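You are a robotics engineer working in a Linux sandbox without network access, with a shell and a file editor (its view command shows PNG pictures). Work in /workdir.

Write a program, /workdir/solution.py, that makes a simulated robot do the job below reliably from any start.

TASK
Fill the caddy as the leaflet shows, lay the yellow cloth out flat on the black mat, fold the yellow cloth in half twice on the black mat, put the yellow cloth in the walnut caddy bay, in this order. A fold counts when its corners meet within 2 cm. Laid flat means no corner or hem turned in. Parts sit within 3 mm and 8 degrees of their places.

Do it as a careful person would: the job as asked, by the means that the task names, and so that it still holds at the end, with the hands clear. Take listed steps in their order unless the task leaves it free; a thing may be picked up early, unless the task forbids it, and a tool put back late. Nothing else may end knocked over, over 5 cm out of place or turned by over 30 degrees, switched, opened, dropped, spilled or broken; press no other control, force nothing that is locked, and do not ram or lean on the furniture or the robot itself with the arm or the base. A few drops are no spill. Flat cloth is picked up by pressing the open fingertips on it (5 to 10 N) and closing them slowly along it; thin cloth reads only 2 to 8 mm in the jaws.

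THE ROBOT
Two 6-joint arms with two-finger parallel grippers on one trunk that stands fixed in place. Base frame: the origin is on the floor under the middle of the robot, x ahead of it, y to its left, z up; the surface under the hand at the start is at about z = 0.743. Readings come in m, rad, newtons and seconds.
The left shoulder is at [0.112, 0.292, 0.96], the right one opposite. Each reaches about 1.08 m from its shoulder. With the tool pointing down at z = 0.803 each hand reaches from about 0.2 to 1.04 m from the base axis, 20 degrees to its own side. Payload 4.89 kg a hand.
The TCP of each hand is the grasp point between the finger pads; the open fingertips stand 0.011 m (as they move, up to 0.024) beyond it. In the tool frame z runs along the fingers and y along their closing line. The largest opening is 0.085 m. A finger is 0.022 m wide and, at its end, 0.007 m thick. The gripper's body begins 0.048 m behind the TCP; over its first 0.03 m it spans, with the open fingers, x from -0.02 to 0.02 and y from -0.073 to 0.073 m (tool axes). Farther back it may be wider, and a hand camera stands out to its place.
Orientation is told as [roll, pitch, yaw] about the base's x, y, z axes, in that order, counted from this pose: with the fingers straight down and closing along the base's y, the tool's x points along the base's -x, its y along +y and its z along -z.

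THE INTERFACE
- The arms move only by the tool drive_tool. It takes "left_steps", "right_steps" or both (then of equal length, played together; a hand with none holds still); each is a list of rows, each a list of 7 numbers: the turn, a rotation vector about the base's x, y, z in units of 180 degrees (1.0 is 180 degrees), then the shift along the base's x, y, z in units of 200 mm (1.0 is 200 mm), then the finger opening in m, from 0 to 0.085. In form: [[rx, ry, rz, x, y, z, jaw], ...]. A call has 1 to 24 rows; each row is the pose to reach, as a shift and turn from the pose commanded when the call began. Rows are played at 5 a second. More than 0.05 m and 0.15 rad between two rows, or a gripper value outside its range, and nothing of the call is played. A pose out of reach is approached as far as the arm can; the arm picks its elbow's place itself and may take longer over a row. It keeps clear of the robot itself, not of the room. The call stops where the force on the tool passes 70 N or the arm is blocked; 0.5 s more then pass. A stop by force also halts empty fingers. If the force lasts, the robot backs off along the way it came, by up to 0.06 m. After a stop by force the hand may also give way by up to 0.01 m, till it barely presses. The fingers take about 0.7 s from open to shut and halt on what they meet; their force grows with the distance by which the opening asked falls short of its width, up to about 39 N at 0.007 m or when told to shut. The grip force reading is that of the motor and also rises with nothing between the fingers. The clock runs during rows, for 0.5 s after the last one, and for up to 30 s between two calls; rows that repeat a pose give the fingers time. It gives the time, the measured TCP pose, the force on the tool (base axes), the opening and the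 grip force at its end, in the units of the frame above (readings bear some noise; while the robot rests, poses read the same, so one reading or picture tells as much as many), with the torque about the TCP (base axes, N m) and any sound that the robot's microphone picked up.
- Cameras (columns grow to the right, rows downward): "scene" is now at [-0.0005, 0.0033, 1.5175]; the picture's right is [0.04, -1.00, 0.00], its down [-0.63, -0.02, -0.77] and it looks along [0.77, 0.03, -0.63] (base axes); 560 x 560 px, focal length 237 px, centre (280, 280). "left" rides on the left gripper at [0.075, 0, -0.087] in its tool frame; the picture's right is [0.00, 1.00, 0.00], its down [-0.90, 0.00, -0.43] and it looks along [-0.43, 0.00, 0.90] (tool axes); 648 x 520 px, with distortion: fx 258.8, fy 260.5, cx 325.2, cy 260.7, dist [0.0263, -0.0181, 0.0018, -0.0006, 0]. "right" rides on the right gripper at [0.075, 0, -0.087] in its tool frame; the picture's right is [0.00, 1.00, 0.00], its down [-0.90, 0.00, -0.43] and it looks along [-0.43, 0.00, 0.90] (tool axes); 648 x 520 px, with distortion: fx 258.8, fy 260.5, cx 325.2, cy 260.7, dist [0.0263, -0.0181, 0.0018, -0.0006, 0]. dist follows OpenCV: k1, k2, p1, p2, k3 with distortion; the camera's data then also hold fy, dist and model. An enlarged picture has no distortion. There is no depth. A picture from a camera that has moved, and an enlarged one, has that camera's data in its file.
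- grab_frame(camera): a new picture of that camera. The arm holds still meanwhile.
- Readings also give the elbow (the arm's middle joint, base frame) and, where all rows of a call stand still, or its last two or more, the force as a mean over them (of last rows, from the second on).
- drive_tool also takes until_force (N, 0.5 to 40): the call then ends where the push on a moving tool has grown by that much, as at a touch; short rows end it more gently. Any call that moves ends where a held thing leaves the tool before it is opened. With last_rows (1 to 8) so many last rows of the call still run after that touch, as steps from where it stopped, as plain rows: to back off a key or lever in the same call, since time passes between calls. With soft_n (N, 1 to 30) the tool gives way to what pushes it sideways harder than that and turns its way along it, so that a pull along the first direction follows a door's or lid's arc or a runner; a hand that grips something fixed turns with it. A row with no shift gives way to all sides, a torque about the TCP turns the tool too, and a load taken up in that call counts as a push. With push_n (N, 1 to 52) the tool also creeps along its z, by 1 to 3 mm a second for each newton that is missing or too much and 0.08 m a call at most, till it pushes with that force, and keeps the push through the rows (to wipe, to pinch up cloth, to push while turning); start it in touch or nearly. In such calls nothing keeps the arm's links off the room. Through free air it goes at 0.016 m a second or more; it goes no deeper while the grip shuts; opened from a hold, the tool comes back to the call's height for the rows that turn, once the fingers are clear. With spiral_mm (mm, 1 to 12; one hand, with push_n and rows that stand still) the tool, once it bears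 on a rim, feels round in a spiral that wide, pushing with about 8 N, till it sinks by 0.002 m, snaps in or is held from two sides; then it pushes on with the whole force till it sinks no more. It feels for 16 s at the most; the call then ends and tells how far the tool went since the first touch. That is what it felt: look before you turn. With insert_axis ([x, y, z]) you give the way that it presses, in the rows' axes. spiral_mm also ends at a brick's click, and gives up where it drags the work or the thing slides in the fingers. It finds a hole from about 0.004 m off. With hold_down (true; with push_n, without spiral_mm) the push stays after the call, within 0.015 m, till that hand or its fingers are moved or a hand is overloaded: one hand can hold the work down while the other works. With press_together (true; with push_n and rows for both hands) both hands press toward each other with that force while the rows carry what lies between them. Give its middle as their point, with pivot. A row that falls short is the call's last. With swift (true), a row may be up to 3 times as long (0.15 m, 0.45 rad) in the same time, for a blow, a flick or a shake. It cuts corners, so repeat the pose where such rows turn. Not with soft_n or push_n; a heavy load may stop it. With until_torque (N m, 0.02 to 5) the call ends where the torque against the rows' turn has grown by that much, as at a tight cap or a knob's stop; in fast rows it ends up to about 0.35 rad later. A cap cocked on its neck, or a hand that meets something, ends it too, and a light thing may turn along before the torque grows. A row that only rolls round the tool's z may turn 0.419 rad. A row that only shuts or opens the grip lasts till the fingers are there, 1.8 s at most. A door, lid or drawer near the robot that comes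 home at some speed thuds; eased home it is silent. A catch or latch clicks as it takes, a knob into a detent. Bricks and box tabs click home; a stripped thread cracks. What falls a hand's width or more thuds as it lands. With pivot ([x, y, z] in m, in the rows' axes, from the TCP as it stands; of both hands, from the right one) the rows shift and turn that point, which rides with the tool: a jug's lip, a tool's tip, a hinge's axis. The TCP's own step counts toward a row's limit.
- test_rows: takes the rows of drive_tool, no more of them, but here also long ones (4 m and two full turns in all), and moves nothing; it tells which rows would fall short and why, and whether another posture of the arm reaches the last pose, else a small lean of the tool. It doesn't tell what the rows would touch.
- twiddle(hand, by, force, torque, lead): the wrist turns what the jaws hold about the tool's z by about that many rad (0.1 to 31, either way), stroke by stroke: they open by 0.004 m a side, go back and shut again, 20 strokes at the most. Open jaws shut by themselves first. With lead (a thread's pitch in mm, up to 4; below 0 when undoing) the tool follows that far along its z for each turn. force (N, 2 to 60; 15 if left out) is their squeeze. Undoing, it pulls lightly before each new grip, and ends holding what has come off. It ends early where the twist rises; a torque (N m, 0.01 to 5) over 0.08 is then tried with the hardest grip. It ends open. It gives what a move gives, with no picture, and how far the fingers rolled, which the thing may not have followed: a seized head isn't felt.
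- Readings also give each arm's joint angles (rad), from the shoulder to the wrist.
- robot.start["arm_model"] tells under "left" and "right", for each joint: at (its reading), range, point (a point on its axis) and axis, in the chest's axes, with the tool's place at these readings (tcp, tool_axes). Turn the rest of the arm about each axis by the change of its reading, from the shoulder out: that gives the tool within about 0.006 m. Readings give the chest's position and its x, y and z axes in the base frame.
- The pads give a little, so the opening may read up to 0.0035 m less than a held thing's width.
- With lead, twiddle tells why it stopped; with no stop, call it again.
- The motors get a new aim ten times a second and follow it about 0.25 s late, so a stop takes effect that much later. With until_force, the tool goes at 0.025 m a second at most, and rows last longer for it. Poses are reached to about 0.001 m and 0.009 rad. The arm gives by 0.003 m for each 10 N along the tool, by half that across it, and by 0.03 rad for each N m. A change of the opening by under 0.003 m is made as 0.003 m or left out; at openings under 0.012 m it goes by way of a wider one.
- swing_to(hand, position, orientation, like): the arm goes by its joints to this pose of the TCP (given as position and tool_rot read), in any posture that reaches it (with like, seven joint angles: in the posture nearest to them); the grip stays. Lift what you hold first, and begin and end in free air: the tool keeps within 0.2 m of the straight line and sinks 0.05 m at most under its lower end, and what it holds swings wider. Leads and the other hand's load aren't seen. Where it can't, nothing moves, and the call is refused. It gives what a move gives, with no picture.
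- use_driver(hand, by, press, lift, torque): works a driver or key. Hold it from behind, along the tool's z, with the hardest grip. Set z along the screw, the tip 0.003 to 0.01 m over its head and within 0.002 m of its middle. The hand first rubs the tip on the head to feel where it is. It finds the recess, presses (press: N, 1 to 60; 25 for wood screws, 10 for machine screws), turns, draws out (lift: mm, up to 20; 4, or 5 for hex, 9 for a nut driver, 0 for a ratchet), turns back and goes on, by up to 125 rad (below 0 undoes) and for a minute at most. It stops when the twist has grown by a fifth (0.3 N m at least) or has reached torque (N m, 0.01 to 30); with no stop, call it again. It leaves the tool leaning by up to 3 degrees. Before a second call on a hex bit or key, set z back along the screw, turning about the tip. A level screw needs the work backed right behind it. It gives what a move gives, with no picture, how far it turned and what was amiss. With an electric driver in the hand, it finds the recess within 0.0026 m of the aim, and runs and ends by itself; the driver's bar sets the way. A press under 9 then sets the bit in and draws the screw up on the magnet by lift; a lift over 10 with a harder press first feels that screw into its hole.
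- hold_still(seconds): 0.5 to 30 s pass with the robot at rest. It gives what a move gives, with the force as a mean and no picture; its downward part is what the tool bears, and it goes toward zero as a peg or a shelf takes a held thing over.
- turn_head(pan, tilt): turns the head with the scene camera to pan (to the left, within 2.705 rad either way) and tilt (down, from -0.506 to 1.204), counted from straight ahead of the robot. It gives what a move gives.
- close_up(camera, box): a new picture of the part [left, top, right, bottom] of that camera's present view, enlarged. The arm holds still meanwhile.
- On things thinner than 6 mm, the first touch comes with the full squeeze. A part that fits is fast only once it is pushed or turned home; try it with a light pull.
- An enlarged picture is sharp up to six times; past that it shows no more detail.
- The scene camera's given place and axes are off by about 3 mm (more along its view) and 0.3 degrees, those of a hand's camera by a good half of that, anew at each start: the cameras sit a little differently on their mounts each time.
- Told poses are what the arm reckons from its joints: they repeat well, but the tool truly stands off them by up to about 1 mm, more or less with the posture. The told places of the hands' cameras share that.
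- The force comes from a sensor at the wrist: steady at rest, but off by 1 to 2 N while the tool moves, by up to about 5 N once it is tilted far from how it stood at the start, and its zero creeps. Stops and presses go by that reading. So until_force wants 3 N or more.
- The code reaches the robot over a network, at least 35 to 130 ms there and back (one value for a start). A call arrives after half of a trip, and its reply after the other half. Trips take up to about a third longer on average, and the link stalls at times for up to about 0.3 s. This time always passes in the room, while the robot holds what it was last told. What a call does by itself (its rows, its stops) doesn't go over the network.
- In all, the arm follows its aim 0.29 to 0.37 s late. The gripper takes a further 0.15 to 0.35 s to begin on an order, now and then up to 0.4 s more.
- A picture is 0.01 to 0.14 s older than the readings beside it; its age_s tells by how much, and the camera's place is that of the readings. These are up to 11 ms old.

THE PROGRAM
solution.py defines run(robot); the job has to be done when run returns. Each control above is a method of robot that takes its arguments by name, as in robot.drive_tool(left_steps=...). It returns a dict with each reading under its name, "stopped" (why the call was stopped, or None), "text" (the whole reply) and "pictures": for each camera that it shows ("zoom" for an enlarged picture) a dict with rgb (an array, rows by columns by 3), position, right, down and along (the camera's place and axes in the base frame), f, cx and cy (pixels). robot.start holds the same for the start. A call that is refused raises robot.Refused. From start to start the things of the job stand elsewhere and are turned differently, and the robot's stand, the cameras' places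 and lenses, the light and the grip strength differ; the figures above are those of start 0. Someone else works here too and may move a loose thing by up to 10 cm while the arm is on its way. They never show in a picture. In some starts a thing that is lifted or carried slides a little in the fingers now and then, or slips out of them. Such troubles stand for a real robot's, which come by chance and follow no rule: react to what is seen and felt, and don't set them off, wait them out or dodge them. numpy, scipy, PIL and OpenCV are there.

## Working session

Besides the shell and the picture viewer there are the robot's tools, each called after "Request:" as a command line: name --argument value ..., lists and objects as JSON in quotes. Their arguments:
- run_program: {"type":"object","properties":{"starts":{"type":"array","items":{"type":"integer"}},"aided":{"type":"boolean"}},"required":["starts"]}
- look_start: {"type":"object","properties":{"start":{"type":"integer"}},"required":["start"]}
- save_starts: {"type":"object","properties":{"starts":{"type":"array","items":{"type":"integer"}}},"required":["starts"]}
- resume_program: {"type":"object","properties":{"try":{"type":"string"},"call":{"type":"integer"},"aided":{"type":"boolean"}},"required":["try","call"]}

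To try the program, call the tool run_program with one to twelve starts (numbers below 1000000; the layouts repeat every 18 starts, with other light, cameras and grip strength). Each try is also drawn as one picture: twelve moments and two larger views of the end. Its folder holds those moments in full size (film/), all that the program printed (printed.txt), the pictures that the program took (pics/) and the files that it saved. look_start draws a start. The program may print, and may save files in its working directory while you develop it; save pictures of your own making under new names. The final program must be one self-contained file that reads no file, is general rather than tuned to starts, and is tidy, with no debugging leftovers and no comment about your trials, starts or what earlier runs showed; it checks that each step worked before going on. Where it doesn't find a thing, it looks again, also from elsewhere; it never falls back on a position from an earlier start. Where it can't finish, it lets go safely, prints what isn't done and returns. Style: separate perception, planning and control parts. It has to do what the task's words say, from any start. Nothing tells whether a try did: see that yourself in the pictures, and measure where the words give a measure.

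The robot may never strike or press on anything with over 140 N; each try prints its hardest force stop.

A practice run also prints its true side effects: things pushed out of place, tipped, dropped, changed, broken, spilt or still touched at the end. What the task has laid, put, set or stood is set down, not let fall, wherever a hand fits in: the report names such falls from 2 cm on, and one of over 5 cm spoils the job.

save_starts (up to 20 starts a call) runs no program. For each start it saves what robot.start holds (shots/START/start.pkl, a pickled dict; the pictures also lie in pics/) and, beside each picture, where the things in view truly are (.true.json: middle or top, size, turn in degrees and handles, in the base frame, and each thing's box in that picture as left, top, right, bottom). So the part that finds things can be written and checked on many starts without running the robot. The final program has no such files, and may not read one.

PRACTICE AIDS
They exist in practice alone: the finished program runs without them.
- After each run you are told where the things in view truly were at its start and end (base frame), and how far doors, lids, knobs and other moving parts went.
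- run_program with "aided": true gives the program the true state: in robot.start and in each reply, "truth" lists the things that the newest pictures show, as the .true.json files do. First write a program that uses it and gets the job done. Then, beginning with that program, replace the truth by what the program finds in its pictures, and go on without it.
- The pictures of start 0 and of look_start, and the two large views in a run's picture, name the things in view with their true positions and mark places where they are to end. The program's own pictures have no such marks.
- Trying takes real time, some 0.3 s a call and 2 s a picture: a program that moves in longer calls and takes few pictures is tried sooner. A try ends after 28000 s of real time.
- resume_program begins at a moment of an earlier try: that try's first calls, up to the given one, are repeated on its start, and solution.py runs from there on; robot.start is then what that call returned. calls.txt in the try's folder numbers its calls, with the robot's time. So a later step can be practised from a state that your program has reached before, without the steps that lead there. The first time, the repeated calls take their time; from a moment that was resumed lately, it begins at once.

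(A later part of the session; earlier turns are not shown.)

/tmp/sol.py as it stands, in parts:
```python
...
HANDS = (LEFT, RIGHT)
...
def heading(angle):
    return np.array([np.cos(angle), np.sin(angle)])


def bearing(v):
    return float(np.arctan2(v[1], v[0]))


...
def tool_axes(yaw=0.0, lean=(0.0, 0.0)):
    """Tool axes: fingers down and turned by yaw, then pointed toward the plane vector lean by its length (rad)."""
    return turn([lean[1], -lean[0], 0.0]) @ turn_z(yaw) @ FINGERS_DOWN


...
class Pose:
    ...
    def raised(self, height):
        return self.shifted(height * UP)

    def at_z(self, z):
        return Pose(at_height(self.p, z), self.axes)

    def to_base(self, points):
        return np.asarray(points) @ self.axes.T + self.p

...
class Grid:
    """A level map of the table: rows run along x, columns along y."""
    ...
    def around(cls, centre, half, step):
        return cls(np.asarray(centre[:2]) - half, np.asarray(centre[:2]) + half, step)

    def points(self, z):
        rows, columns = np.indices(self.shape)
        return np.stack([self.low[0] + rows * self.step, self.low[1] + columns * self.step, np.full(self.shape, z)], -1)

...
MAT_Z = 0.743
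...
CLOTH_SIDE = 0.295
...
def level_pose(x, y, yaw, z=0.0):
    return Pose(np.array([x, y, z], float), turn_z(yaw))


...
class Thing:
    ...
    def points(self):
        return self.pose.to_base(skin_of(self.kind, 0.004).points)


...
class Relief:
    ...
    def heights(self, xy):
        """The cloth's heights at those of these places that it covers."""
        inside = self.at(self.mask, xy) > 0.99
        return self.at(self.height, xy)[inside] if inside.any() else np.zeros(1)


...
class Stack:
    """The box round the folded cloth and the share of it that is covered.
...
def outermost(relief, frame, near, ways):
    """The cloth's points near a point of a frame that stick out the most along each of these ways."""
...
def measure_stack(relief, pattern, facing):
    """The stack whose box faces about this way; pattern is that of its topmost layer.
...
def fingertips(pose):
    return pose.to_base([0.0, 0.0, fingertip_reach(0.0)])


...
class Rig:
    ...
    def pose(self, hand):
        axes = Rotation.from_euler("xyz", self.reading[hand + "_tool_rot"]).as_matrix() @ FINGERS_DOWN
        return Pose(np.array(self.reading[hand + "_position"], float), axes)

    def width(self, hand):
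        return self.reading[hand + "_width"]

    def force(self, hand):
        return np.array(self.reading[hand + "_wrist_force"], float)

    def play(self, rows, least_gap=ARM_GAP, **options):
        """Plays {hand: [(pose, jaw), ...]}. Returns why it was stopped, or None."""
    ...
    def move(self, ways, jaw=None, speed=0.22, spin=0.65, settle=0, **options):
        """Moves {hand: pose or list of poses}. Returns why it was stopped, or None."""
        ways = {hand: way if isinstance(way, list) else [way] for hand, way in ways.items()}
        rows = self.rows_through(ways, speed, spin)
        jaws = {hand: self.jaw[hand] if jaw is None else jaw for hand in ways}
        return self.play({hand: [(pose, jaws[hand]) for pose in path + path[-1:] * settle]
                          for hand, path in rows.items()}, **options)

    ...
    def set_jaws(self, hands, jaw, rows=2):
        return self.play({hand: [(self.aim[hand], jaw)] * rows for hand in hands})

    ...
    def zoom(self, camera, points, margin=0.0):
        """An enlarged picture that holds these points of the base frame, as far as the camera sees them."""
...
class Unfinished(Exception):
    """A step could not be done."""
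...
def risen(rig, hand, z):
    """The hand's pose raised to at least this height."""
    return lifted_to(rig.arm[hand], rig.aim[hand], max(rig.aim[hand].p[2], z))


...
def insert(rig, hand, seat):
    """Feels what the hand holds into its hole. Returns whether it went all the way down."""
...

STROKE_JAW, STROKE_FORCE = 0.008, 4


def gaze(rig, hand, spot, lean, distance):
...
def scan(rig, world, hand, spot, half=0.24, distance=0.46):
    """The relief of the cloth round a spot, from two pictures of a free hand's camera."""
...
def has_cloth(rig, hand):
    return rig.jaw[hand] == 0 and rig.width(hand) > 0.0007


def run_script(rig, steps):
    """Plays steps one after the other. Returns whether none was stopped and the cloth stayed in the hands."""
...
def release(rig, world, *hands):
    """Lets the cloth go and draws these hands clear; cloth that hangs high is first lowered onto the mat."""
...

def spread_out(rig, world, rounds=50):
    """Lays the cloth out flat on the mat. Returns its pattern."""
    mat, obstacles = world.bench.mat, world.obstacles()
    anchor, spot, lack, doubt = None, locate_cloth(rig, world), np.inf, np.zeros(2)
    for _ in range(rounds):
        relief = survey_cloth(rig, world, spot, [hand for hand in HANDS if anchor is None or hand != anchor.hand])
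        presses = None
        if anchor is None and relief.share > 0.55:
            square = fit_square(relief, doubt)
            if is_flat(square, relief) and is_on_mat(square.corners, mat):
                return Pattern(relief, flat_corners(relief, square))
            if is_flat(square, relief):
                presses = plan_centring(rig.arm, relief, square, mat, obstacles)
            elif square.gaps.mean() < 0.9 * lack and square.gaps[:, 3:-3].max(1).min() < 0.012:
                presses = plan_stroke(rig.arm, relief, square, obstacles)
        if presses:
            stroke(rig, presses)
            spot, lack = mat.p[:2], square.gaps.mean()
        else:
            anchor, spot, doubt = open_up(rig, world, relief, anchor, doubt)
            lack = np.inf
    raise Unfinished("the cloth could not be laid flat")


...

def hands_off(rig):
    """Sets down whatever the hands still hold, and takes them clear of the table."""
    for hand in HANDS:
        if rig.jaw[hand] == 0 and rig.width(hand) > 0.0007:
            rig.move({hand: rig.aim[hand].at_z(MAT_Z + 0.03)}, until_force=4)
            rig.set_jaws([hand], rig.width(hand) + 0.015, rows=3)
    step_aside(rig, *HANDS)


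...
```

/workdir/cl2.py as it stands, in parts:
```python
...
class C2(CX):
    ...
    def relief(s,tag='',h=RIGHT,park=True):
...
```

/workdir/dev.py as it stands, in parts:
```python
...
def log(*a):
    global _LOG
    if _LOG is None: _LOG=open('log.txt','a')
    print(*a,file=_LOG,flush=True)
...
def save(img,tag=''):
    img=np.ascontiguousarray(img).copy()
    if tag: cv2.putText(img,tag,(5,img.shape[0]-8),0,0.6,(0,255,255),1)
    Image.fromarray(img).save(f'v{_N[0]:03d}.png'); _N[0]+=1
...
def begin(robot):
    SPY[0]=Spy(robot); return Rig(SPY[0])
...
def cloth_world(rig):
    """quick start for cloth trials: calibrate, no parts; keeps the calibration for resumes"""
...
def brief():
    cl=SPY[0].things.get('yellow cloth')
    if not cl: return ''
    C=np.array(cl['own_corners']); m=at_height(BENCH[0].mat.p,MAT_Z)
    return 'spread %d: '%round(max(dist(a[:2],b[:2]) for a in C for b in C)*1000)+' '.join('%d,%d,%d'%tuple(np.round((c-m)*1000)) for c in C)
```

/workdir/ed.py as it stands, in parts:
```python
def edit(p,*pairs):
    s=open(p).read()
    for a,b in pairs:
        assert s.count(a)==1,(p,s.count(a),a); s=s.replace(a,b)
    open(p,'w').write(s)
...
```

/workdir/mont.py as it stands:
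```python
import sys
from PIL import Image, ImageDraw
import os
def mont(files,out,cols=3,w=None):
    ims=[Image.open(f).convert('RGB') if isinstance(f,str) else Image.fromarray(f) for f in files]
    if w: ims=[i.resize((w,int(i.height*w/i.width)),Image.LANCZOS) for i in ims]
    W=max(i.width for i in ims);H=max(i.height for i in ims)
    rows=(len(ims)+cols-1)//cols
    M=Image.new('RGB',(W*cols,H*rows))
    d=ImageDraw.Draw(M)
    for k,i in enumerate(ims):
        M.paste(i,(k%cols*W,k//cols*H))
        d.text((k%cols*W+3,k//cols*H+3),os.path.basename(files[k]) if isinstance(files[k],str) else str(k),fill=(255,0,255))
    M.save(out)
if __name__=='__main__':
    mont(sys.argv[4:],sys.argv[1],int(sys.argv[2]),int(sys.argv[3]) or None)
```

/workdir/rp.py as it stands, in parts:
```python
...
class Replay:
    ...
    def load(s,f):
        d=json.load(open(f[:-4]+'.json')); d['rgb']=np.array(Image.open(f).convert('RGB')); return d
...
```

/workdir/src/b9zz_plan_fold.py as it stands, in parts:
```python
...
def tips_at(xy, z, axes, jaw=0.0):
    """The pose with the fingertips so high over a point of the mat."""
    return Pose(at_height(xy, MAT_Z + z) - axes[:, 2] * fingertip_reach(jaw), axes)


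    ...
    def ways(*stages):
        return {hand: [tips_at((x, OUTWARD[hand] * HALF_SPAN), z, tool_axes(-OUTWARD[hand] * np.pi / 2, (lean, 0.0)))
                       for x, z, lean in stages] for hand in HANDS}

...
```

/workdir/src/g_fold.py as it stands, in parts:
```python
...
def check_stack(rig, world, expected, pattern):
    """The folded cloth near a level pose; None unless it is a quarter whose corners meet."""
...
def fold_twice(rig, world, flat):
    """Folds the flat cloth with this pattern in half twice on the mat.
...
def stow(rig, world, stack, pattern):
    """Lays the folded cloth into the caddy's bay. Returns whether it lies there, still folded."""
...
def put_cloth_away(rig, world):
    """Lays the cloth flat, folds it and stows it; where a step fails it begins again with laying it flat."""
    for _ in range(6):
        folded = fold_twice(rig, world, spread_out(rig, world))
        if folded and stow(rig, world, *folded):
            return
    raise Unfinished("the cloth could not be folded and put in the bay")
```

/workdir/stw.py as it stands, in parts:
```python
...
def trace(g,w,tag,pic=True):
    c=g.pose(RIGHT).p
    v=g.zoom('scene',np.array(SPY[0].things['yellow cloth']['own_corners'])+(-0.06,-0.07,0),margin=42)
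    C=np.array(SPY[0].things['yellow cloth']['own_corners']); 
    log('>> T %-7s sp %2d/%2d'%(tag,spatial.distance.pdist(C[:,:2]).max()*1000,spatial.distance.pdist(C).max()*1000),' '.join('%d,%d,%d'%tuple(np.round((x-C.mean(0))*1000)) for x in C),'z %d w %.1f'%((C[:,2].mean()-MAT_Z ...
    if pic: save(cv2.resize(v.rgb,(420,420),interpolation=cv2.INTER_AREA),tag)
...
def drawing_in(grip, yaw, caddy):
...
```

```bash
cd /workdir && sed -n 300,350p src/b4_cloth.py; grep -n "apex\|outermost" src/*.py; grep -n "def trace" -A12 stw.py; grep -n "def measure" -A8 stw.py
```

```text
@dataclass
class Stack:
    """The box round the folded cloth and the share of it that is covered.

    The open corners lie toward +x and +y of the box, spread so far apart; opposite, the creases meet in the apex.
    """
    pose: Pose
    size: np.ndarray
    fill: float
    spread: float
    apex: np.ndarray

    @property
    def corners(self):
        return self.pose.to_base(corners_of((0, 0), self.size, 0.0))[:, :2]

    @property
    def is_a_quarter(self):
        return bool(np.all(np.abs(self.size - CLOTH_SIDE / 2) < 0.016)) and self.fill > 0.9


def outermost(relief, frame, near, ways):
    """The cloth's points near a point of a frame that stick out the most along each of these ways."""
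    points = Grid.around(near, 0.035, 0.0005).points(0.0)
    places = frame.to_base(points)
    places[..., 2] = relief.at(relief.ground, frame.p) + 0.005
    covered = np.min([sample(np.float32(cloth_mask(view)), view.project(places)) for view in relief.views], axis=0) > 0.5
    xy = np.vstack([points[largest_patch(covered)][:, :2], near - 0.035 * np.sign(near)])
    return xy[np.argmax(xy @ np.transpose(ways), axis=0)]


def measure_stack(relief, pattern, facing):
    """The stack whose box faces about this way; pattern is that of its topmost layer.

    The corners of the lower layers count as far as they stick out.
    """
    yaw = facing + wrap(np.radians(cv2.minAreaRect(np.float32(relief.outline))[2]) - facing, np.pi / 2)
    low, high = np.percentile(relief.outline @ turn_z(yaw)[:2, :2], (3, 97), axis=0)
    pose, size = level_pose(*turn_z(yaw)[:2, :2] @ (low + high) / 2, yaw), high - low
    tips = outermost(relief, pose, size / 2, [(1.0, 0.3), (0.3, 1.0)])
    apex = outermost(relief, pose, -size / 2, [(-1.0, -1.0)])[0]
    top = pattern.corner_near(relief.views, pose, size / 2, relief.surface)
    note('stack', top=top is not None and (top * 1000).round().tolist(), tips=(tips * 1000).round().tolist(), apex=((apex + size / 2) * 1000).round().tolist(),
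         true=[(pose.to_local(c)[:2] * 1000).round().tolist() for c in SPY[0].things.get('yellow cloth', {}).get('own_corners', [])])
    spread = np.inf if top is None else spatial.distance.pdist([top, *tips]).max()
    return Stack(pose, size, relief.share * CLOTH_SIDE ** 2 / np.prod(size), spread, pose.to_base([*apex, 0.0])[:2])
src/b4_cloth.py:304:    The open corners lie toward +x and +y of the box, spread so far apart; opposite, the creases meet in the apex.
src/b4_cloth.py:310:    apex: np.ndarray
src/b4_cloth.py:321:def outermost(relief, frame, near, ways):
src/b4_cloth.py:339:    tips = outermost(relief, pose, size / 2, [(1.0, 0.3), (0.3, 1.0)])
src/b4_cloth.py:340:    apex = outermost(relief, pose, -size / 2, [(-1.0, -1.0)])[0]
src/b4_cloth.py:342:    note('stack', top=top is not None and (top * 1000).round().tolist(), tips=(tips * 1000).round().tolist(), apex=((apex + size / 2) * 1000).round().tolist(),
src/b4_cloth.py:345:    return Stack(pose, size, relief.share * CLOTH_SIDE ** 2 / np.prod(size), spread, pose.to_base([*apex, 0.0])[:2])
4:def trace(g,w,tag,pic=True):
5-    c=g.pose(RIGHT).p
6-    v=g.zoom('scene',np.array(SPY[0].things['yellow cloth']['own_corners'])+(-0.06,-0.07,0),margin=42)
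7-    C=np.array(SPY[0].things['yellow cloth']['own_corners']); 
8-    log('>> T %-7s sp %2d/%2d'%(tag,spatial.distance.pdist(C[:,:2]).max()*1000,spatial.distance.pdist(C).max()*1000),' '.join('%d,%d,%d'%tuple(np.round((x-C.mean(0))*1000)) for x in C),'z %d w %.1f'%((C[:,2].mean()-MAT_Z)*1000,g.width(RIGHT)*1000))
9-    if pic: save(cv2.resize(v.rgb,(420,420),interpolation=cv2.INTER_AREA),tag)
10-def plough(g,edge,inward,jaw=0.042,gap=0.008,force=8):
11-    yaw=wrap(bearing(inward)-np.pi/2,np.pi)
12-    spot=edge+inward*(jaw/2-gap)
13-    pose=tips_at(spot,0.002,tool_axes(yaw,inward*0.04),jaw)
14-    g.move({RIGHT:[risen(g,RIGHT,TRAVEL_Z-0.04),pose.raised(0.1),pose.raised(0.02),pose.raised(0.005)]},jaw=jaw)
15-    shares=(0,0,0,0,*np.linspace(0,1,13),1,1)
16-    g.play({RIGHT:[(g.aim[RIGHT].shifted(at_height(inward,0)*s*jaw/2),jaw*(1-s)) for s in shares]},push_n=force)
18:def measure(g,w,spot):
19-    r=scan(g,w,RIGHT,spot,half=0.15,distance=0.36); note('folded',relief=r); return r
20-def run_steps(g,w,steps,every=True):
21-    for i,s in enumerate(steps):
22-        ok=run_script(g,[s])
23-        if every or i>=2: trace(g,w,'s%d%s'%(i,'' if ok else '!'))
24-def crease_variant(g,w,stack,rise=0.005,maxtilt=0.12,jaw=0.042,gap=0.008):
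25-    inward,yaw=stack.pose.axes[:2,1],bearing(stack.pose.axes[:,0])
26-    pin=stack.pose.p[:2]+inward*(jaw-gap-stack.size[1]/2)
```

```bash
cd /workdir && cp -r src src_bak_0045 && cat > e1.py <<'EOF'
from ed import *
edit('src/b4_cloth.py',
("""    The open corners lie toward +x and +y of the box, spread so far apart; opposite, the creases meet in the apex.
""","""    The open corners lie toward +x and +y of the box, spread so far apart.
"""),
("""    spread: float
    apex: np.ndarray
""","""    spread: float
"""),
("""    apex = outermost(relief, pose, -size / 2, [(-1.0, -1.0)])[0]
""",""),
(""", apex=((apex + size / 2) * 1000).round().tolist(),""",""","""),
("""    spread = np.inf if top is None else spatial.distance.pdist([top, *tips]).max()
    return Stack(pose, size, relief.share * CLOTH_SIDE ** 2 / np.prod(size), spread, pose.to_base([*apex, 0.0])[:2])""",
"""    spread = np.inf
    if top is not None:
        curl = np.median(relief.heights(pose.to_base(Grid.around(top - 0.006, 0.004, 0.001).points(0.0))[..., :2])) - 0.002
        spread = spatial.distance.pdist([(*top, max(curl, 0.0)), *np.insert(tips, 2, 0.0, axis=1)]).max()
    return Stack(pose, size, relief.share * CLOTH_SIDE ** 2 / np.prod(size), spread)"""))
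edit('src/f_cloth.py',
("STROKE_JAW, STROKE_FORCE = 0.008, 4\n","STROKE_JAW, STROKE_FORCE = 0.008, 4\nTIME_LIMIT = 3000.0\n"),
("def spread_out(rig, world, rounds=50):","def spread_out(rig, world):"),
("    for _ in range(rounds):\n        relief = survey_cloth","    while rig.reading[\"time\"] < TIME_LIMIT:\n        relief = survey_cloth"),
('raise Unfinished("the cloth could not be laid flat")','raise Unfinished("the time for the cloth ran out")'))
edit('src/g_fold.py',
("""    for _ in range(6):
        folded = fold_twice(rig, world, spread_out(rig, world))
        if folded and stow(rig, world, *folded):
            return
    raise Unfinished("the cloth could not be folded and put in the bay")""",
"""    folded = None
    while not (folded and stow(rig, world, *folded)):
        folded = fold_twice(rig, world, spread_out(rig, world))"""))
edit('src/h_run.py',
("""def hands_off(rig):
    \"\"\"Sets down whatever the hands still hold, and takes them clear of the table.\"\"\"
    for hand in HANDS:
        if rig.jaw[hand] == 0 and rig.width(hand) > 0.0007:
            rig.move({hand: rig.aim[hand].at_z(MAT_Z + 0.03)}, until_force=4)
            rig.set_jaws([hand], rig.width(hand) + 0.015, rows=3)
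""","""def hands_off(rig):
    \"\"\"Sets down whatever the hands still hold, and takes them clear of the table.\"\"\"
    for hand in HANDS:
        if rig.jaw[hand] == 0 and rig.width(hand) > 0.0007:
            rig.move({hand: rig.aim[hand].at_z(MAT_Z + 0.03)}, until_force=4)
            rig.set_jaws([hand], rig.width(hand) + 0.015, rows=3)
"""))
edit('src/g_fold.py',
("""    folded = None
    while not (folded and stow(rig, world, *folded)):
        folded = fold_twice(rig, world, spread_out(rig, world))""",
"""    folded = None
    try:
        while not (folded and stow(rig, world, *folded)):
            folded = fold_twice(rig, world, spread_out(rig, world))
    finally:
        holding = [hand for hand in HANDS if has_cloth(rig, hand)]
        if holding:
            release(rig, world, *holding)"""))
EOF
python3 e1.py && python3 build.py /tmp/sol.py; cat > solution.py <<'EOF'
import sys; sys.path.insert(0,'/workdir')
from dev import *
import stw
def run(robot):
    g=begin(robot); w=cloth_world(g)
    stack,pat=pickle.load(open('/workdir/pics/stack0.pkl','rb'))
    stack=check_stack(g,w,level_pose(*stack.pose.p[:2],0),pat)
    print(stow(g,w,stack,pat), brief())
EOF
grep -n "stack0.pkl" -r *.py | head -3; ls
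```

```text
unused in explain image
unused import numpy
dups [] lines 3140 longest 141 over 130: 21
solution.py:6:    stack,pat=pickle.load(open('/workdir/pics/stack0.pkl','rb'))
stw.py:57:    stack,pat=pickle.load(open('/workdir/pics/stack0.pkl','rb'))
stw.py:73:    stack,pat=pickle.load(open('/workdir/pics/stack0.pkl','rb'))
__pycache__
build.py
cl0.py
cl1.py
cl2.py
cl3.py
cnt
colstat.py
cut.sh
dev.py
drv_full.py
e1.py
ed.py
idx.py
last.sh
legs.py
lg.sh
lib0.py
ls.sh
mont.py
pics
pl.py
res.txt
rp.py
runs
shots
solution.py
src
src_bak_0045
src_bak_1320
src_bak_1520
src_bak_1630
src_bak_1740
src_bak_1930
src_bak_2320
start0
stw.py
t_arm.py
t_band.py
t_bias.py
t_body.py
t_cal.py
t_cal2.py
t_col.py
t_dark.py
t_fc.py
t_find.py
t_find2.py
t_fold.py
t_h.py
t_hand.py
t_j.py
t_learn.py
t_nu.py
t_p.py
t_plan.py
t_r1.py
t_r2.py
t_r3.py
t_rel.py
t_rng.py
t_s.py
t_s2.py
t_sc.py
t_sq.py
t_sr.py
t_st.py
t_stat.py
t_sv.py
t_sv2.py
t_sv3.py
t_tab.py
t_tc.py
t_tex.py
t_top.py
t_top2.py
t_v.py
t_w.py
t_x.py
t_z.py
tab.py
vn.sh
vv.sh
```

Request:
resume_program --try "074_start0" --call 195 --aided true

```text
start 0: the program ran to its end; ended at 471 s after 18 calls; force stops 0; side effects: none; picture: runs/084_start0/film.png
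truly, at the start (base frame, m): table oil bottle middle [0.774, 0.377, 0.784], turned -178.0 degrees; wood soap bottle middle [0.806, 0.225, 0.78], turned -103.0 degrees; touch up pen middle [0.813, 0.435, 0.792], turned -90.0 degrees; cork block middle [0.894, 0.285, 0.763], turned 140.0 degrees; wax tin middle [0.736, 0.256, 0.758], turned 47.0 degrees; wax applicator middle [0.879, 0.463, 0.765], turned 92.0 degrees; filler stick middle [0.839, 0.501, 0.766], turned -176.0 degrees; filler stick middle [0.669, 0.337, 0.766], turned -126.0 degrees; filler stick middle [0.958, 0.379, 0.766], turned -73.0 degrees; yellow cloth middle [0.576, 0.372, 0.762], its own corners [[0.529, 0.411, 0.741], [0.563, 0.317, 0.741], [0.535, 0.358, 0.789], [0.609, 0.491, 0.741]], 20% lying open; black mat top [0.662, 0.015, 0.743], turned -90.0 degrees; walnut caddy bay top [0.601, -0.305, 0.746], turned -90.0 degrees; pen holder middle [0.747, 0.435, 0.752], turned -90.0 degrees; walnut caddy middle [0.657, -0.305, 0.757], turned -90.0 degrees
truly, at the end (base frame, m): table oil bottle middle [0.774, 0.377, 0.784], turned -178.0 degrees; wood soap bottle middle [0.806, 0.225, 0.78], turned -103.0 degrees; touch up pen middle [0.813, 0.435, 0.792], turned -90.0 degrees; cork block middle [0.894, 0.285, 0.763], turned 140.0 degrees; wax tin middle [0.736, 0.256, 0.758], turned 47.0 degrees; wax applicator middle [0.879, 0.463, 0.765], turned 92.0 degrees; filler stick middle [0.839, 0.501, 0.766], turned -176.0 degrees; filler stick middle [0.669, 0.337, 0.766], turned -126.0 degrees; yellow cloth middle [0.596, -0.298, 0.75], its own corners [[0.664, -0.23, 0.752], [0.663, -0.23, 0.751], [0.661, -0.23, 0.749], [0.658, -0.211, 0.749]], 26% lying open; black mat top [0.662, 0.015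, 0.743], turned -90.0 degrees; walnut caddy bay top [0.601, -0.305, 0.746], turned -90.0 degrees; walnut caddy middle [0.657, -0.305, 0.757], turned -90.0 degrees; pen holder middle [0.747, 0.435, 0.752], turned -90.0 degrees
False spread 20: 1,-244,9 0,-244,8 -2,-244,6 -5,-225,6
```

```bash
cd /workdir; grep '>>' runs/084_start0/log.txt | cut -c1-260; ls runs/084_start0/ runs/084_start0/film; python3 mont.py /tmp/m.png 4 380 runs/084_start0/v*.png runs/084_start0/h*.png
```

```text
>> match {'score': 0.76}
>> stack {'top': [78.0, 69.0], 'tips': [[75.0, 68.0], [69.0, 75.0]], 'true': [[74.0, 69.0], [70.0, 74.0], [68.0, 72.0], [72.0, 74.0]]}
>> 0 folded 0.26 [] {'stack': (array([150., 151.]), np.float64(0.99), 0.012)} spread 7: 18,163,8 14,169,9 12,167,7 16,169,1 @ 4
>> plough {'w': 0.0065, 'rise': 0.0075}
>> match {'score': 0.81}
>> stack {'top': [78.0, 55.0], 'tips': [[72.0, 71.0], [70.0, 73.0]], 'true': [[76.0, 54.0], [75.0, 54.0], [73.0, 54.0], [71.0, 73.0]]}
>> 1 folded 0.26 [] {'stack': (array([153., 152.]), np.float64(0.96), 0.021)} spread 20: 1,-244,9 0,-244,8 -2,-244,6 -5,-225,6 @ 14
runs/084_start0/:
calls.txt
film
film.png
h000.png
h001.png
log.txt
n000_folded.pkl
n001_folded.pkl
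pics
printed.txt
solution.py
v000.png
v001.png

runs/084_start0/film:
00_435s.png
01_435s.png
02_438s.png
03_438s.png
04_438s.png
05_438s.png
06_462s.png
07_462s.png
08_462s.png
09_462s.png
10_471s.png
11_471s.png
```

View /tmp/m.png

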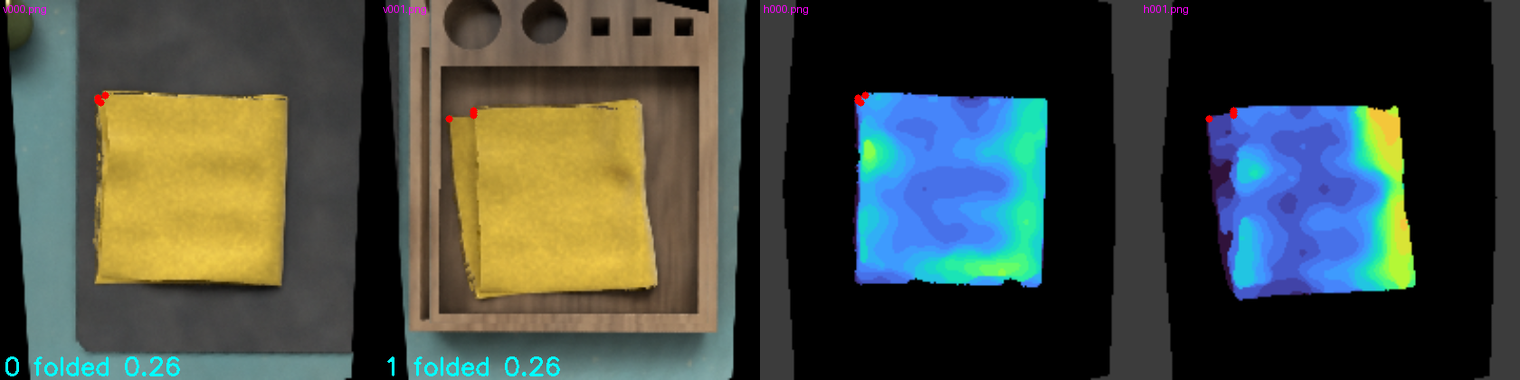

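```bash
cd /workdir && for r in 081 082 083; do echo == $r; grep '>>' runs/${r}_start0/log.txt | cut -c1-150; tail -8 runs/${r}_start0/solution.py | cut -c1-200; done; sed -n 24,45p stw.py
```

```text
== 081
>> 00:21:50
>> match {'score': 0.73}
>> stack {'top': [78.0, 69.0], 'tips': [[75.0, 67.0], [69.0, 75.0]], 'apex': [1.0, 3.0], 'true': [[74.0, 69.0], [69.0, 74.0], [67.0, 72.0], [71.0, 74.
>> T start   sp  7/ 9 3,-4,2 -1,2,3 -3,0,1 1,2,-5 z 6 w 85.1
>> pinch {'w': [('left', 0.003, np.float64(7.1), 0.0)]}
>> T pinch 3.0 sp  8/ 9 2,-6,2 -1,2,2 -3,1,0 1,2,-3 z 4 w 85.1
import sys; sys.path.insert(0,'/workdir')
from stw import *
def run(robot):
    g,w,stack,n=resume_stack(robot)
    scoop_variant(g,w,stack)
    measure(g,w,w.bench.caddy.to_base([*BAY_CENTRE,0])[:2]); log('>>',time.strftime('%X'))
== 082
>> 00:24:39
>> match {'score': 0.76}
>> stack {'top': [78.0, 69.0], 'tips': [[75.0, 68.0], [69.0, 75.0]], 'apex': [1.0, 3.0], 'true': [[74.0, 69.0], [70.0, 74.0], [68.0, 72.0], [72.0, 74.
>> T start   sp  7/ 9 3,-4,2 -1,2,3 -3,0,1 1,2,-5 z 6 w 85.1
>> pinch {'w': [('left', 0.0023, np.float64(7.3), 0.0)]}
>> T pinch 2.3 sp  8/10 2,-6,2 -1,2,2 -3,1,0 1,2,-4 z 5 w 85.1
>> T c2      sp 15/16 0,-9,1 -1,1,2 -2,2,0 4,6,-3 z 3 w 39.9
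>> T c4      sp 10/11 1,-6,2 -1,2,2 -2,1,0 3,4,-3 z 4 w 1.1
>> T c6      sp 10/11 0,-6,2 -2,2,2 -2,1,0 3,4,-3 z 4 w 1.1
>> T s0      sp 28/28 0,-17,0 -1,0,3 -1,5,2 4,11,-4 z 5 w 1.1
>> T s1      sp 16/28 7,-7,-18 -7,1,6 -2,0,5 2,6,6 z 25 w 1.1
>> T s2      sp 15/28 7,-6,-18 -7,1,6 -2,0,5 2,6,6 z 25 w 25.1
>> T s3      sp 15/28 7,-6,-18 -7,1,6 -2,0,5 2,6,6 z 25 w 25.1
>> 0 folded 0.25 [] {} spread 16: -6,-230,8 -20,-223,32 -15,-224,31 -11,-218,32 @ 34
>> 00:28:51
import sys; sys.path.insert(0,'/workdir')
from stw import *
def run(robot):
    g,w,stack,n=resume_stack(robot)
    scoop_variant(g,w,stack)
    measure(g,w,w.bench.caddy.to_base([*BAY_CENTRE,0])[:2]); log('>>',time.strftime('%X'))
== 083
>> 00:30:59
>> match {'score': 0.76}
>> stack {'top': [78.0, 69.0], 'tips': [[75.0, 68.0], [69.0, 75.0]], 'apex': [1.0, 3.0], 'true': [[74.0, 69.0], [70.0, 74.0], [68.0, 72.0], [72.0, 74.
>> T start   sp  7/ 9 3,-4,2 -1,2,3 -3,0,1 1,2,-5 z 6 w 85.1
>> plough 0.0 0.0055 0.4 0.042 0.004 w 0.0072 [-0.5 -5.4  6.3] [0.15, 0.1, 0.05]
>> T held    sp 11/12 4,-7,2 -2,3,3 -4,2,1 0,3,-5 z 6 w 6.8
>> T free    sp 12/12 4,-7,2 -2,3,3 -4,2,1 0,3,-5 z 6 w 30.0
>> plough 0.04 0.0075 0.55 0.042 0.008 w 0.0095 [ 0.7 -5.8  5.9] [0.09, 0.16, 0.11]
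>> T held    sp 13/13 4,-9,1 -2,3,3 -4,2,1 0,3,-5 z 5 w 9.5
>> T free    sp 13/13 4,-9,1 -2,3,3 -4,2,1 0,3,-5 z 5 w 29.6
>> plough -0.04 0.004 0.4 0.042 0.008 w 0.0027 [-0.3 -4.8  6.1] [0.05, 0.18, 0.1]
>> T held    sp 13/13 4,-9,1 -1,3,3 -4,2,0 0,3,-5 z 5 w 2.7
>> T free    sp 13/13 4,-8,1 -1,3,3 -4,3,1 0,4,-4 z 5 w 30.0
>> plough 0 0.0055 0.4 0.042 0.013 w 0.0023 [-1.1 -5.8  7.2] [0.08, 0.19, 0.12]
>> T held    sp 19/20 0,-11,1 -5,-2,1 -1,6,3 4,8,-4 z 5 w 1.9
>> T free    sp 17/18 0,-9,2 -4,-3,1 0,4,3 6,7,-4 z 5 w 30.0
>> 0 folded 0.24 [] {} spread 17: 10,153,7 6,159,6 10,166,8 16,169,1 @ 37
>> 00:34:16
import sys; sys.path.insert(0,'/workdir')
from stw import *
def run(robot):
    g,w,stack,n=resume_stack(robot)
    for dx,rise,mt,jaw,gap in ((0.0,0.0055,0.4,0.042,0.004),(0.04,0.0075,0.55,0.042,0.008),(-0.04,0.004,0.4,0.042,0.008),(0,0.0055,0.4,0.042,0.013)):
        plough2(g,stack,dx,rise,mt,jaw,gap); undo(g,w,jaw)
    measure(g,w,stack.pose.p[:2]); log('>>',time.strftime('%X'))
def crease_variant(g,w,stack,rise=0.005,maxtilt=0.12,jaw=0.042,gap=0.008):
    inward,yaw=stack.pose.axes[:2,1],bearing(stack.pose.axes[:,0])
    pin=stack.pose.p[:2]+inward*(jaw-gap-stack.size[1]/2)
    def at(j):
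        th=min(maxtilt,np.arcsin(min(1,rise/(j+0.007)))); ax=tool_axes(yaw,inward*th)
        return Pose(at_height(pin-inward*j/2*np.cos(th),MAT_Z+(j/2+0.007)*np.sin(th))-ax[:,2]*fingertip_reach(jaw),ax)
    pose=at(jaw)
    g.move({RIGHT:[risen(g,RIGHT,TRAVEL_Z-0.04),pose.raised(0.1),pose.raised(0.02),pose.raised(0.004)]},jaw=jaw)
    shares=(0,0,0,0,0,*np.linspace(0,1,13),1,1)
    g.play({RIGHT:[(at(jaw*(1-s)).raised(0.004),jaw*(1-s)) for s in shares]},push_n=8)
    trace(g,w,'plough')
    run_steps(g,w,drawing_in(fingertips(g.aim[RIGHT])[:2],yaw,w.bench.caddy))
def corner_variant(g,w,stack,D=0.016,sign=(1,1),pats=()):
    tip=stack.pose.to_base([*(stack.size/2*sign),0])[:2]; d=unit(stack.pose.p[:2]-tip); jaw=2*(D+0.011)+0.014
    yaw=wrap(bearing(d)+np.pi); spot=tip+d*D
    pose=tips_at(spot,0,tool_axes(yaw),jaw)
    g.move({RIGHT:[risen(g,RIGHT,TRAVEL_Z-0.04),pose.raised(0.1),pose.raised(0.02),pose.raised(0.004)]},jaw=jaw)
    shares=(1,1,1,1,1,*np.linspace(1,0,13)[1:],0,0)
    g.play({RIGHT:[(g.aim[RIGHT],jaw*s) for s in shares]},push_n=7)
    trace(g,w,'pinch')
    c=w.bench.caddy; bay=c.to_base([*BAY_CENTRE,0])[:2]; e=heading(bearing(c.axes[:,0])-np.pi/4); y2=yaw+wrap(bearing(-e)-bearing(d))
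    log('>> yaws',yaw,y2)
```

```bash
cd /workdir && for r in 075 076 077 078 079; do echo == $r; grep '>> T\|folded' runs/${r}_start0/log.txt 2>/dev/null| cut -c1-110; tail -3 runs/${r}_start0/solution.py 2>/dev/null | cut -c1-200; done; grep drive_tool runs/084_start0/log.txt | cut -c1-200 | sed -n 3,10p; python3 mont.py /tmp/m.png 3 500 runs/084_start0/film/0[26]*.png runs/084_start0/film/04*.png
```

```text
== 075
>> T start   sp  7/ 9 3,-4,2 -1,2,3 -3,0,1 1,2,-5 z 6 w 85.1
>> T plough  sp 13/13 3,-9,1 -1,5,4 -3,3,1 1,2,-4 z 5 w 1.9
>> T s0      sp 28/28 5,-20,-1 -4,7,3 -3,7,2 2,7,-5 z 5 w 1.9
>> T s1      sp 34/34 8,-23,-1 -6,8,3 -4,7,3 1,8,-4 z 8 w 1.9
>> T s2      sp 32/32 8,-22,-1 -6,7,3 -4,6,3 1,8,-4 z 8 w 31.9
>> T s3      sp 32/32 8,-22,-1 -6,7,3 -4,6,3 1,8,-4 z 8 w 31.9
>> 0 folded 0.27 [] {} spread 32: 8,-250,7 -6,-221,11 -4,-222,11 1,-220,4 @ 20
    if n%3==1: crease_variant(g,w,stack,0.0055,0.4)
    if n%3==2: corner_variant(g,w,stack)
    measure(g,w,w.bench.caddy.to_base([*BAY_CENTRE,0])[:2]); log('>>',time.strftime('%X'))
== 076
>> T start   sp  7/ 9 3,-4,2 -1,2,3 -3,0,1 1,2,-5 z 6 w 85.1
>> T plough  sp 11/11 5,-6,2 0,3,2 -4,1,0 -1,1,-5 z 5 w 6.8
>> T s0      sp 13/14 5,-7,2 1,2,3 -3,2,0 -2,4,-4 z 5 w 6.5
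>> T s1      sp 14/15 5,-7,2 2,1,2 -3,2,0 -3,5,-4 z 8 w 6.5
>> T s2      sp 14/15 5,-7,2 2,1,2 -3,2,0 -3,5,-4 z 8 w 32.3
>> T s3      sp 14/15 5,-7,2 2,1,2 -3,2,0 -3,5,-4 z 8 w 32.3
>> 0 folded 0.26 [] {} spread 14: 35,-280,10 32,-272,10 27,-271,8 27,-268,4 @ 20
    if n%3==1: crease_variant(g,w,stack,0.0055,0.4)
    if n%3==2: corner_variant(g,w,stack)
    measure(g,w,w.bench.caddy.to_base([*BAY_CENTRE,0])[:2]); log('>>',time.strftime('%X'))
== 077
>> T start   sp  7/ 9 3,-4,2 -1,2,3 -3,0,1 1,2,-5 z 6 w 85.1
>> T pinch   sp 10/19 -1,-1,7 0,0,3 -4,-3,0 4,4,-11 z 15 w 2.3
>> T s0      sp 10/18 0,0,7 1,0,3 -4,-3,0 4,4,-11 z 251 w 2.3
>> T s1      sp  9/19 -1,1,7 -1,0,4 -3,3,0 4,-4,-11 z 253 w 1.9
>> T s2      sp  8/19 -1,1,7 0,1,4 -2,3,0 4,-4,-11 z 22 w 2.3
>> T s3      sp 12/21 -2,-3,6 -2,0,6 -1,7,2 7,-2,-13 z 18 w 50.5
>> T s4      sp 12/21 -2,-3,6 -2,0,6 -1,7,2 7,-2,-13 z 18 w 50.5
>> 0 folded 0.24 [] {} spread 12: 6,-385,24 6,-382,24 7,-375,20 15,-384,5 @ 22
    if n%3==1: crease_variant(g,w,stack,0.0055,0.4)
    if n%3==2: corner_variant(g,w,stack)
    measure(g,w,w.bench.caddy.to_base([*BAY_CENTRE,0])[:2]); log('>>',time.strftime('%X'))
== 078
>> T start   sp  7/ 9 3,-4,2 -1,2,3 -3,0,1 1,2,-5 z 6 w 85.1
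>> T pinch   sp 19/36 -5,-5,17 -2,-2,-2 -2,-2,-3 9,9,-14 z 16 w 1.5
>> T s2      sp 19/36 -5,5,17 0,1,-1 -3,3,-2 9,-9,-14 z 23 w 1.5
>> T s3      sp 20/21 3,4,3 -1,2,-7 -10,-4,5 10,0,0 z 19 w 49.8
>> T pat     sp 25/25 1,6,1 -1,4,-5 -12,-9,1 11,1,3 z 11 w 0.0
>> T pat     sp 26/26 2,6,1 -1,3,-4 -12,-10,2 12,0,2 z 10 w 0.0
>> 0 folded 0.25 [] {} spread 26: 7,-382,11 4,-385,6 -7,-398,12 17,-388,12 @ 29
    if n%2==0: corner_variant(g,w,stack,pats=(0.07,0.09))
    if n%2==1: corner_variant(g,w,stack,sign=(-1,-1))
    measure(g,w,w.bench.caddy.to_base([*BAY_CENTRE,0])[:2]); log('>>',time.strftime('%X'))
== 079
>> T start   sp  7/ 9 3,-4,2 -1,2,3 -3,0,1 1,2,-5 z 6 w 85.1
>> T pinch   sp  9/ 9 3,-6,1 -1,2,2 -3,1,-1 0,2,-4 z 4 w 1.9
>> T s2      sp 10/10 -1,-4,1 -3,-4,0 1,3,1 3,5,-1 z 7 w 1.9
>> T s3      sp 11/11 -1,-4,1 -3,-4,0 1,3,0 3,6,-2 z 7 w 50.2
>> 0 folded 0.25 [] {} spread 12: -145,-254,9 -147,-254,8 -143,-247,8 -141,-244,6 @ 22
    if n%2==0: corner_variant(g,w,stack,pats=(0.07,0.09))
    if n%2==1: corner_variant(g,w,stack,sign=(-1,-1))
    measure(g,w,w.bench.caddy.to_base([*BAY_CENTRE,0])[:2]); log('>>',time.strftime('%X'))
#5 drive_tool real 4.7 t=447.8 {} | right n=15 [0.6046, 0.0465, 0.7722] [0.154, 0.0, -0.024] w=0.0426 g=0.1 F=[0.2, -0.3, -0.1]
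#6 drive_tool real 21.1 t=452.6 {'push_n': 8} | right n=20 [0.6053, 0.0573, 0.7686] [0.548, -0.002, -0.023] w=0.0065 g=4.7 F=[0.0, -5.6, 5.5]
#7 drive_tool real 37.4 t=457.8 {} | right n=22 [0.5971, -0.1545, 0.8282] [0.0, 0.002, -0.004] w=0.003 g=38.7 F=[-0.4, -0.6, -0.4]
#8 drive_tool real 37.7 t=462.1 {} | right n=18 [0.5962, -0.3504, 0.7848] [0.0, 0.002, -0.004] w=0.003 g=38.6 F=[-0.2, 0.3, 0.7]
#9 drive_tool real 9.2 t=463.7 {} | right n=4 [0.597, -0.3661, 0.7843] [0.002, 0.002, -0.004] w=0.0323 g=0.1 F=[0.0, 0.1, -0.5]
#10 drive_tool real 2.0 t=465.6 {} | right n=6 [0.5961, -0.3661, 0.8869] [0.0, 0.002, -0.004] w=0.0323 g=0.0 F=[0.0, 0.0, -0.1]
#11 drive_tool real 3.7 t=469.2 {} | right n=14 [0.5655, -0.2725, 1.0111] [-0.131, 0.002, 1.571] w=0.0851 g=0.0 F=[0.6, -0.5, 0.0]
#13 drive_tool real 1.8 t=471.1 {} | right n=5 [0.6353, -0.272, 1.0106] [0.131, 0.004, 1.571] w=0.0851 g=0.1 F=[-0.1, -0.4, -0.2]
```

```bash
cd /workdir && grep "push_n" runs/083_start0/log.txt runs/076_start0/log.txt | cut -c1-190; nproc; cat >> stw.py <<'EOF'
def plough3(g,stack,jaw,rise,maxtilt,gap,dx=0.0,force=8,shut=5):
    inward,yaw=stack.pose.axes[:2,1],bearing(stack.pose.axes[:,0])
    pinned=stack.pose.p[:2]+inward*(jaw-gap-stack.size[1]/2)+dx*heading(yaw); rows=[]
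    for j in jaw*np.array([1,1,1,1,1,*np.linspace(1,0,int(jaw/0.0042)+1)]+[0]*shut):
        tilt=min(maxtilt,np.arcsin(min(1.0,rise/(j+FINGER_THICKNESS))))
        rows.append((tips_at(pinned-inward*j/2*np.cos(tilt),0.004+(j/2+FINGER_THICKNESS)*np.sin(tilt),tool_axes(yaw,inward*tilt),jaw),j))
    first=rows[0][0]
    g.move({RIGHT:[risen(g,RIGHT,MAT_Z+0.06),first.raised(0.03),first]},jaw=jaw)
    g.play({RIGHT:rows},push_n=force)
    log('>> plough',jaw,rise,maxtilt,gap,dx,'w',g.width(RIGHT),g.reading['right_grasp_force'],g.force(RIGHT))
    trace(g,None,'plough')
def side_view(g,tag):
    v=g.zoom(RIGHT,fingertips(g.pose(RIGHT))+0.035*np.array([[0,1,0.6],[0,-1,-0.6]])); save(cv2.resize(v.rgb,(420,340),interpolation=cv2.INTER_AREA),tag)
def short_drag(g,w):
    s=drawing_in(g.aim[RIGHT],w.bench.caddy)[0]; way=s.ways[RIGHT]
    side_view(g,'shut')
    run_script(g,[replace(s,ways={RIGHT:way[:3]})]); trace(g,w,'drag'); side_view(g,'drag')
EOF
cat > solution.py <<'EOF'
import sys; sys.path.insert(0,'/workdir')
from stw import *
def run(robot):
    g=begin(robot); w=cloth_world(g); n=int(os.path.basename(os.getcwd())[:3])
    stack,pat=pickle.load(open('/workdir/pics/stack0.pkl','rb'))
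    r=scan(g,w,RIGHT,stack.pose.p[:2],half=0.15,distance=0.36); stack=measure_stack(r,pat,0); trace(g,w,'start',False)
    plough3(g,stack,*[(0.042,0.0075,0.55,0.006),(0.06,0.0065,0.5,0.006,0.02),(0.05,0.011,0.6,0.006,0.02)][(n-85)%3])
    short_drag(g,w)
EOF
```

```text
runs/083_start0/log.txt:#7 drive_tool real 30.9 t=451.7 {'push_n': 8} | right n=20 [0.6059, 0.0627, 0.7694] [0.398, 0.0, -0.023] w=0.0072 g=25.1 F=[-0.5, -5.4, 6.3]
runs/083_start0/log.txt:#14 drive_tool real 17.0 t=461.6 {'push_n': 8} | right n=20 [0.6439, 0.0544, 0.7696] [0.546, 0.002, -0.023] w=0.0095 g=32.6 F=[0.7, -5.8, 5.9]
runs/083_start0/log.txt:#21 drive_tool real 26.0 t=472.0 {'push_n': 8} | right n=20 [0.5646, 0.0607, 0.7684] [0.401, 0.0, -0.014] w=0.0027 g=32.5 F=[-0.3, -4.8, 6.1]
runs/083_start0/log.txt:#28 drive_tool real 31.6 t=482.2 {'push_n': 8} | right n=20 [0.6054, 0.054, 0.7682] [0.405, -0.001, -0.023] w=0.0023 g=27.3 F=[-1.1, -5.8, 7.2]
runs/076_start0/log.txt:#7 drive_tool real 28.6 t=453.1 {'push_n': 8} | right n=20 [0.6043, 0.0596, 0.7695] [0.4, -0.002, -0.028] w=0.0068 g=24.6 F=[-1.4, -4.5, 5.9]
2
```

Request:
resume_program --try "074_start0" --call 195 --aided true

```text
start 0: the program crashed; ended at 453 s after 12 calls; force stops 0; side effects: ck cloth is still touched; picture: runs/085_start0/film.png
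truly, at the start (base frame, m): table oil bottle middle [0.774, 0.377, 0.784], turned -178.0 degrees; wood soap bottle middle [0.806, 0.225, 0.78], turned -103.0 degrees; touch up pen middle [0.813, 0.435, 0.792], turned -90.0 degrees; cork block middle [0.894, 0.285, 0.763], turned 140.0 degrees; wax tin middle [0.736, 0.256, 0.758], turned 47.0 degrees; wax applicator middle [0.879, 0.463, 0.765], turned 92.0 degrees; filler stick middle [0.839, 0.501, 0.766], turned -176.0 degrees; filler stick middle [0.669, 0.337, 0.766], turned -126.0 degrees; filler stick middle [0.958, 0.379, 0.766], turned -73.0 degrees; yellow cloth middle [0.576, 0.372, 0.762], its own corners [[0.529, 0.411, 0.741], [0.563, 0.317, 0.741], [0.535, 0.358, 0.789], [0.609, 0.491, 0.741]], 20% lying open; black mat top [0.662, 0.015, 0.743], turned -90.0 degrees; walnut caddy bay top [0.601, -0.305, 0.746], turned -90.0 degrees; pen holder middle [0.747, 0.435, 0.752], turned -90.0 degrees; walnut caddy middle [0.657, -0.305, 0.757], turned -90.0 degrees
truly, at the end (base frame, m): table oil bottle middle [0.774, 0.377, 0.784], turned -178.0 degrees; wood soap bottle middle [0.806, 0.225, 0.78], turned -103.0 degrees; touch up pen middle [0.813, 0.435, 0.792], turned -90.0 degrees; cork block middle [0.894, 0.285, 0.763], turned 140.0 degrees; wax tin middle [0.736, 0.256, 0.758], turned 47.0 degrees; wax applicator middle [0.879, 0.463, 0.765], turned 92.0 degrees; filler stick middle [0.839, 0.501, 0.766], turned -176.0 degrees; filler stick middle [0.669, 0.337, 0.766], turned -126.0 degrees; yellow cloth middle [0.608, 0.12, 0.747], its own corners [[0.682, 0.182, 0.75], [0.678, 0.189, 0.75], [0.676, 0.187, 0.748], [0.68, 0.184, 0.744]], 24% lying open; black mat top [0.662, 0.015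, 0.743], turned -90.0 degrees; walnut caddy bay top [0.601, -0.305, 0.746], turned -90.0 degrees; walnut caddy middle [0.657, -0.305, 0.757], turned -90.0 degrees; pen holder middle [0.747, 0.435, 0.752], turned -90.0 degrees; leaflet middle [1.008, -0.028, 0.873], turned -91.0 degrees
Traceback (most recent call last):
  File "solution.py", line 8, in run
    short_drag(g,w)
    ~~~~~~~~~~^^^^^
  File "/workdir/stw.py", line 133, in short_drag
    s=drawing_in(g.aim[RIGHT],w.bench.caddy)[0]; way=s.ways[RIGHT]
      ~~~~~~~~~~^^^^^^^^^^^^^^^^^^^^^^^^^^^^
TypeError: drawing_in() missing 1 required positional argument: 'caddy'
```

Request:
resume_program --try "074_start0" --call 195 --aided true

```text
start 0: the program crashed; ended at 454 s after 13 calls; force stops 0; side effects: ck cloth is still touched; picture: runs/086_start0/film.png
truly, at the start (base frame, m): table oil bottle middle [0.774, 0.377, 0.784], turned -178.0 degrees; wood soap bottle middle [0.806, 0.225, 0.78], turned -103.0 degrees; touch up pen middle [0.813, 0.435, 0.792], turned -90.0 degrees; cork block middle [0.894, 0.285, 0.763], turned 140.0 degrees; wax tin middle [0.736, 0.256, 0.758], turned 47.0 degrees; wax applicator middle [0.879, 0.463, 0.765], turned 92.0 degrees; filler stick middle [0.839, 0.501, 0.766], turned -176.0 degrees; filler stick middle [0.669, 0.337, 0.766], turned -126.0 degrees; filler stick middle [0.958, 0.379, 0.766], turned -73.0 degrees; yellow cloth middle [0.576, 0.372, 0.762], its own corners [[0.529, 0.411, 0.741], [0.563, 0.317, 0.741], [0.535, 0.358, 0.789], [0.609, 0.491, 0.741]], 20% lying open; black mat top [0.662, 0.015, 0.743], turned -90.0 degrees; walnut caddy bay top [0.601, -0.305, 0.746], turned -90.0 degrees; pen holder middle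 [0.747, 0.435, 0.752], turned -90.0 degrees; walnut caddy middle [0.657, -0.305, 0.757], turned -90.0 degrees
truly, at the end (base frame, m): table oil bottle middle [0.774, 0.377, 0.784], turned -178.0 degrees; wood soap bottle middle [0.806, 0.225, 0.78], turned -103.0 degrees; touch up pen middle [0.813, 0.435, 0.792], turned -90.0 degrees; cork block middle [0.894, 0.285, 0.763], turned 140.0 degrees; wax tin middle [0.736, 0.256, 0.758], turned 47.0 degrees; wax applicator middle [0.879, 0.463, 0.765], turned 92.0 degrees; filler stick middle [0.839, 0.501, 0.766], turned -176.0 degrees; filler stick middle [0.669, 0.337, 0.766], turned -126.0 degrees; yellow cloth middle [0.609, 0.123, 0.748], its own corners [[0.682, 0.18, 0.749], [0.677, 0.192, 0.75], [0.675, 0.19, 0.747], [0.679, 0.184, 0.744]], 21% lying open; black mat top [0.662, 0.015, 0.743], turned -90.0 degrees; pen holder middle [0.747, 0.435, 0.752], turned -90.0 degrees; leaflet middle [1.008, -0.028, 0.873], turned -91.0 degrees; walnut caddy middle [0.657, -0.305, 0.757], turned -90.0 degrees
Traceback (most recent call last):
  File "solution.py", line 8, in run
    short_drag(g,w)
    ~~~~~~~~~~^^^^^
  File "/workdir/stw.py", line 133, in short_drag
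    s=drawing_in(g.aim[RIGHT],w.bench.caddy)[0]; way=s.ways[RIGHT]
      ~~~~~~~~~~^^^^^^^^^^^^^^^^^^^^^^^^^^^^
TypeError: drawing_in() missing 1 required positional argument: 'caddy'
```

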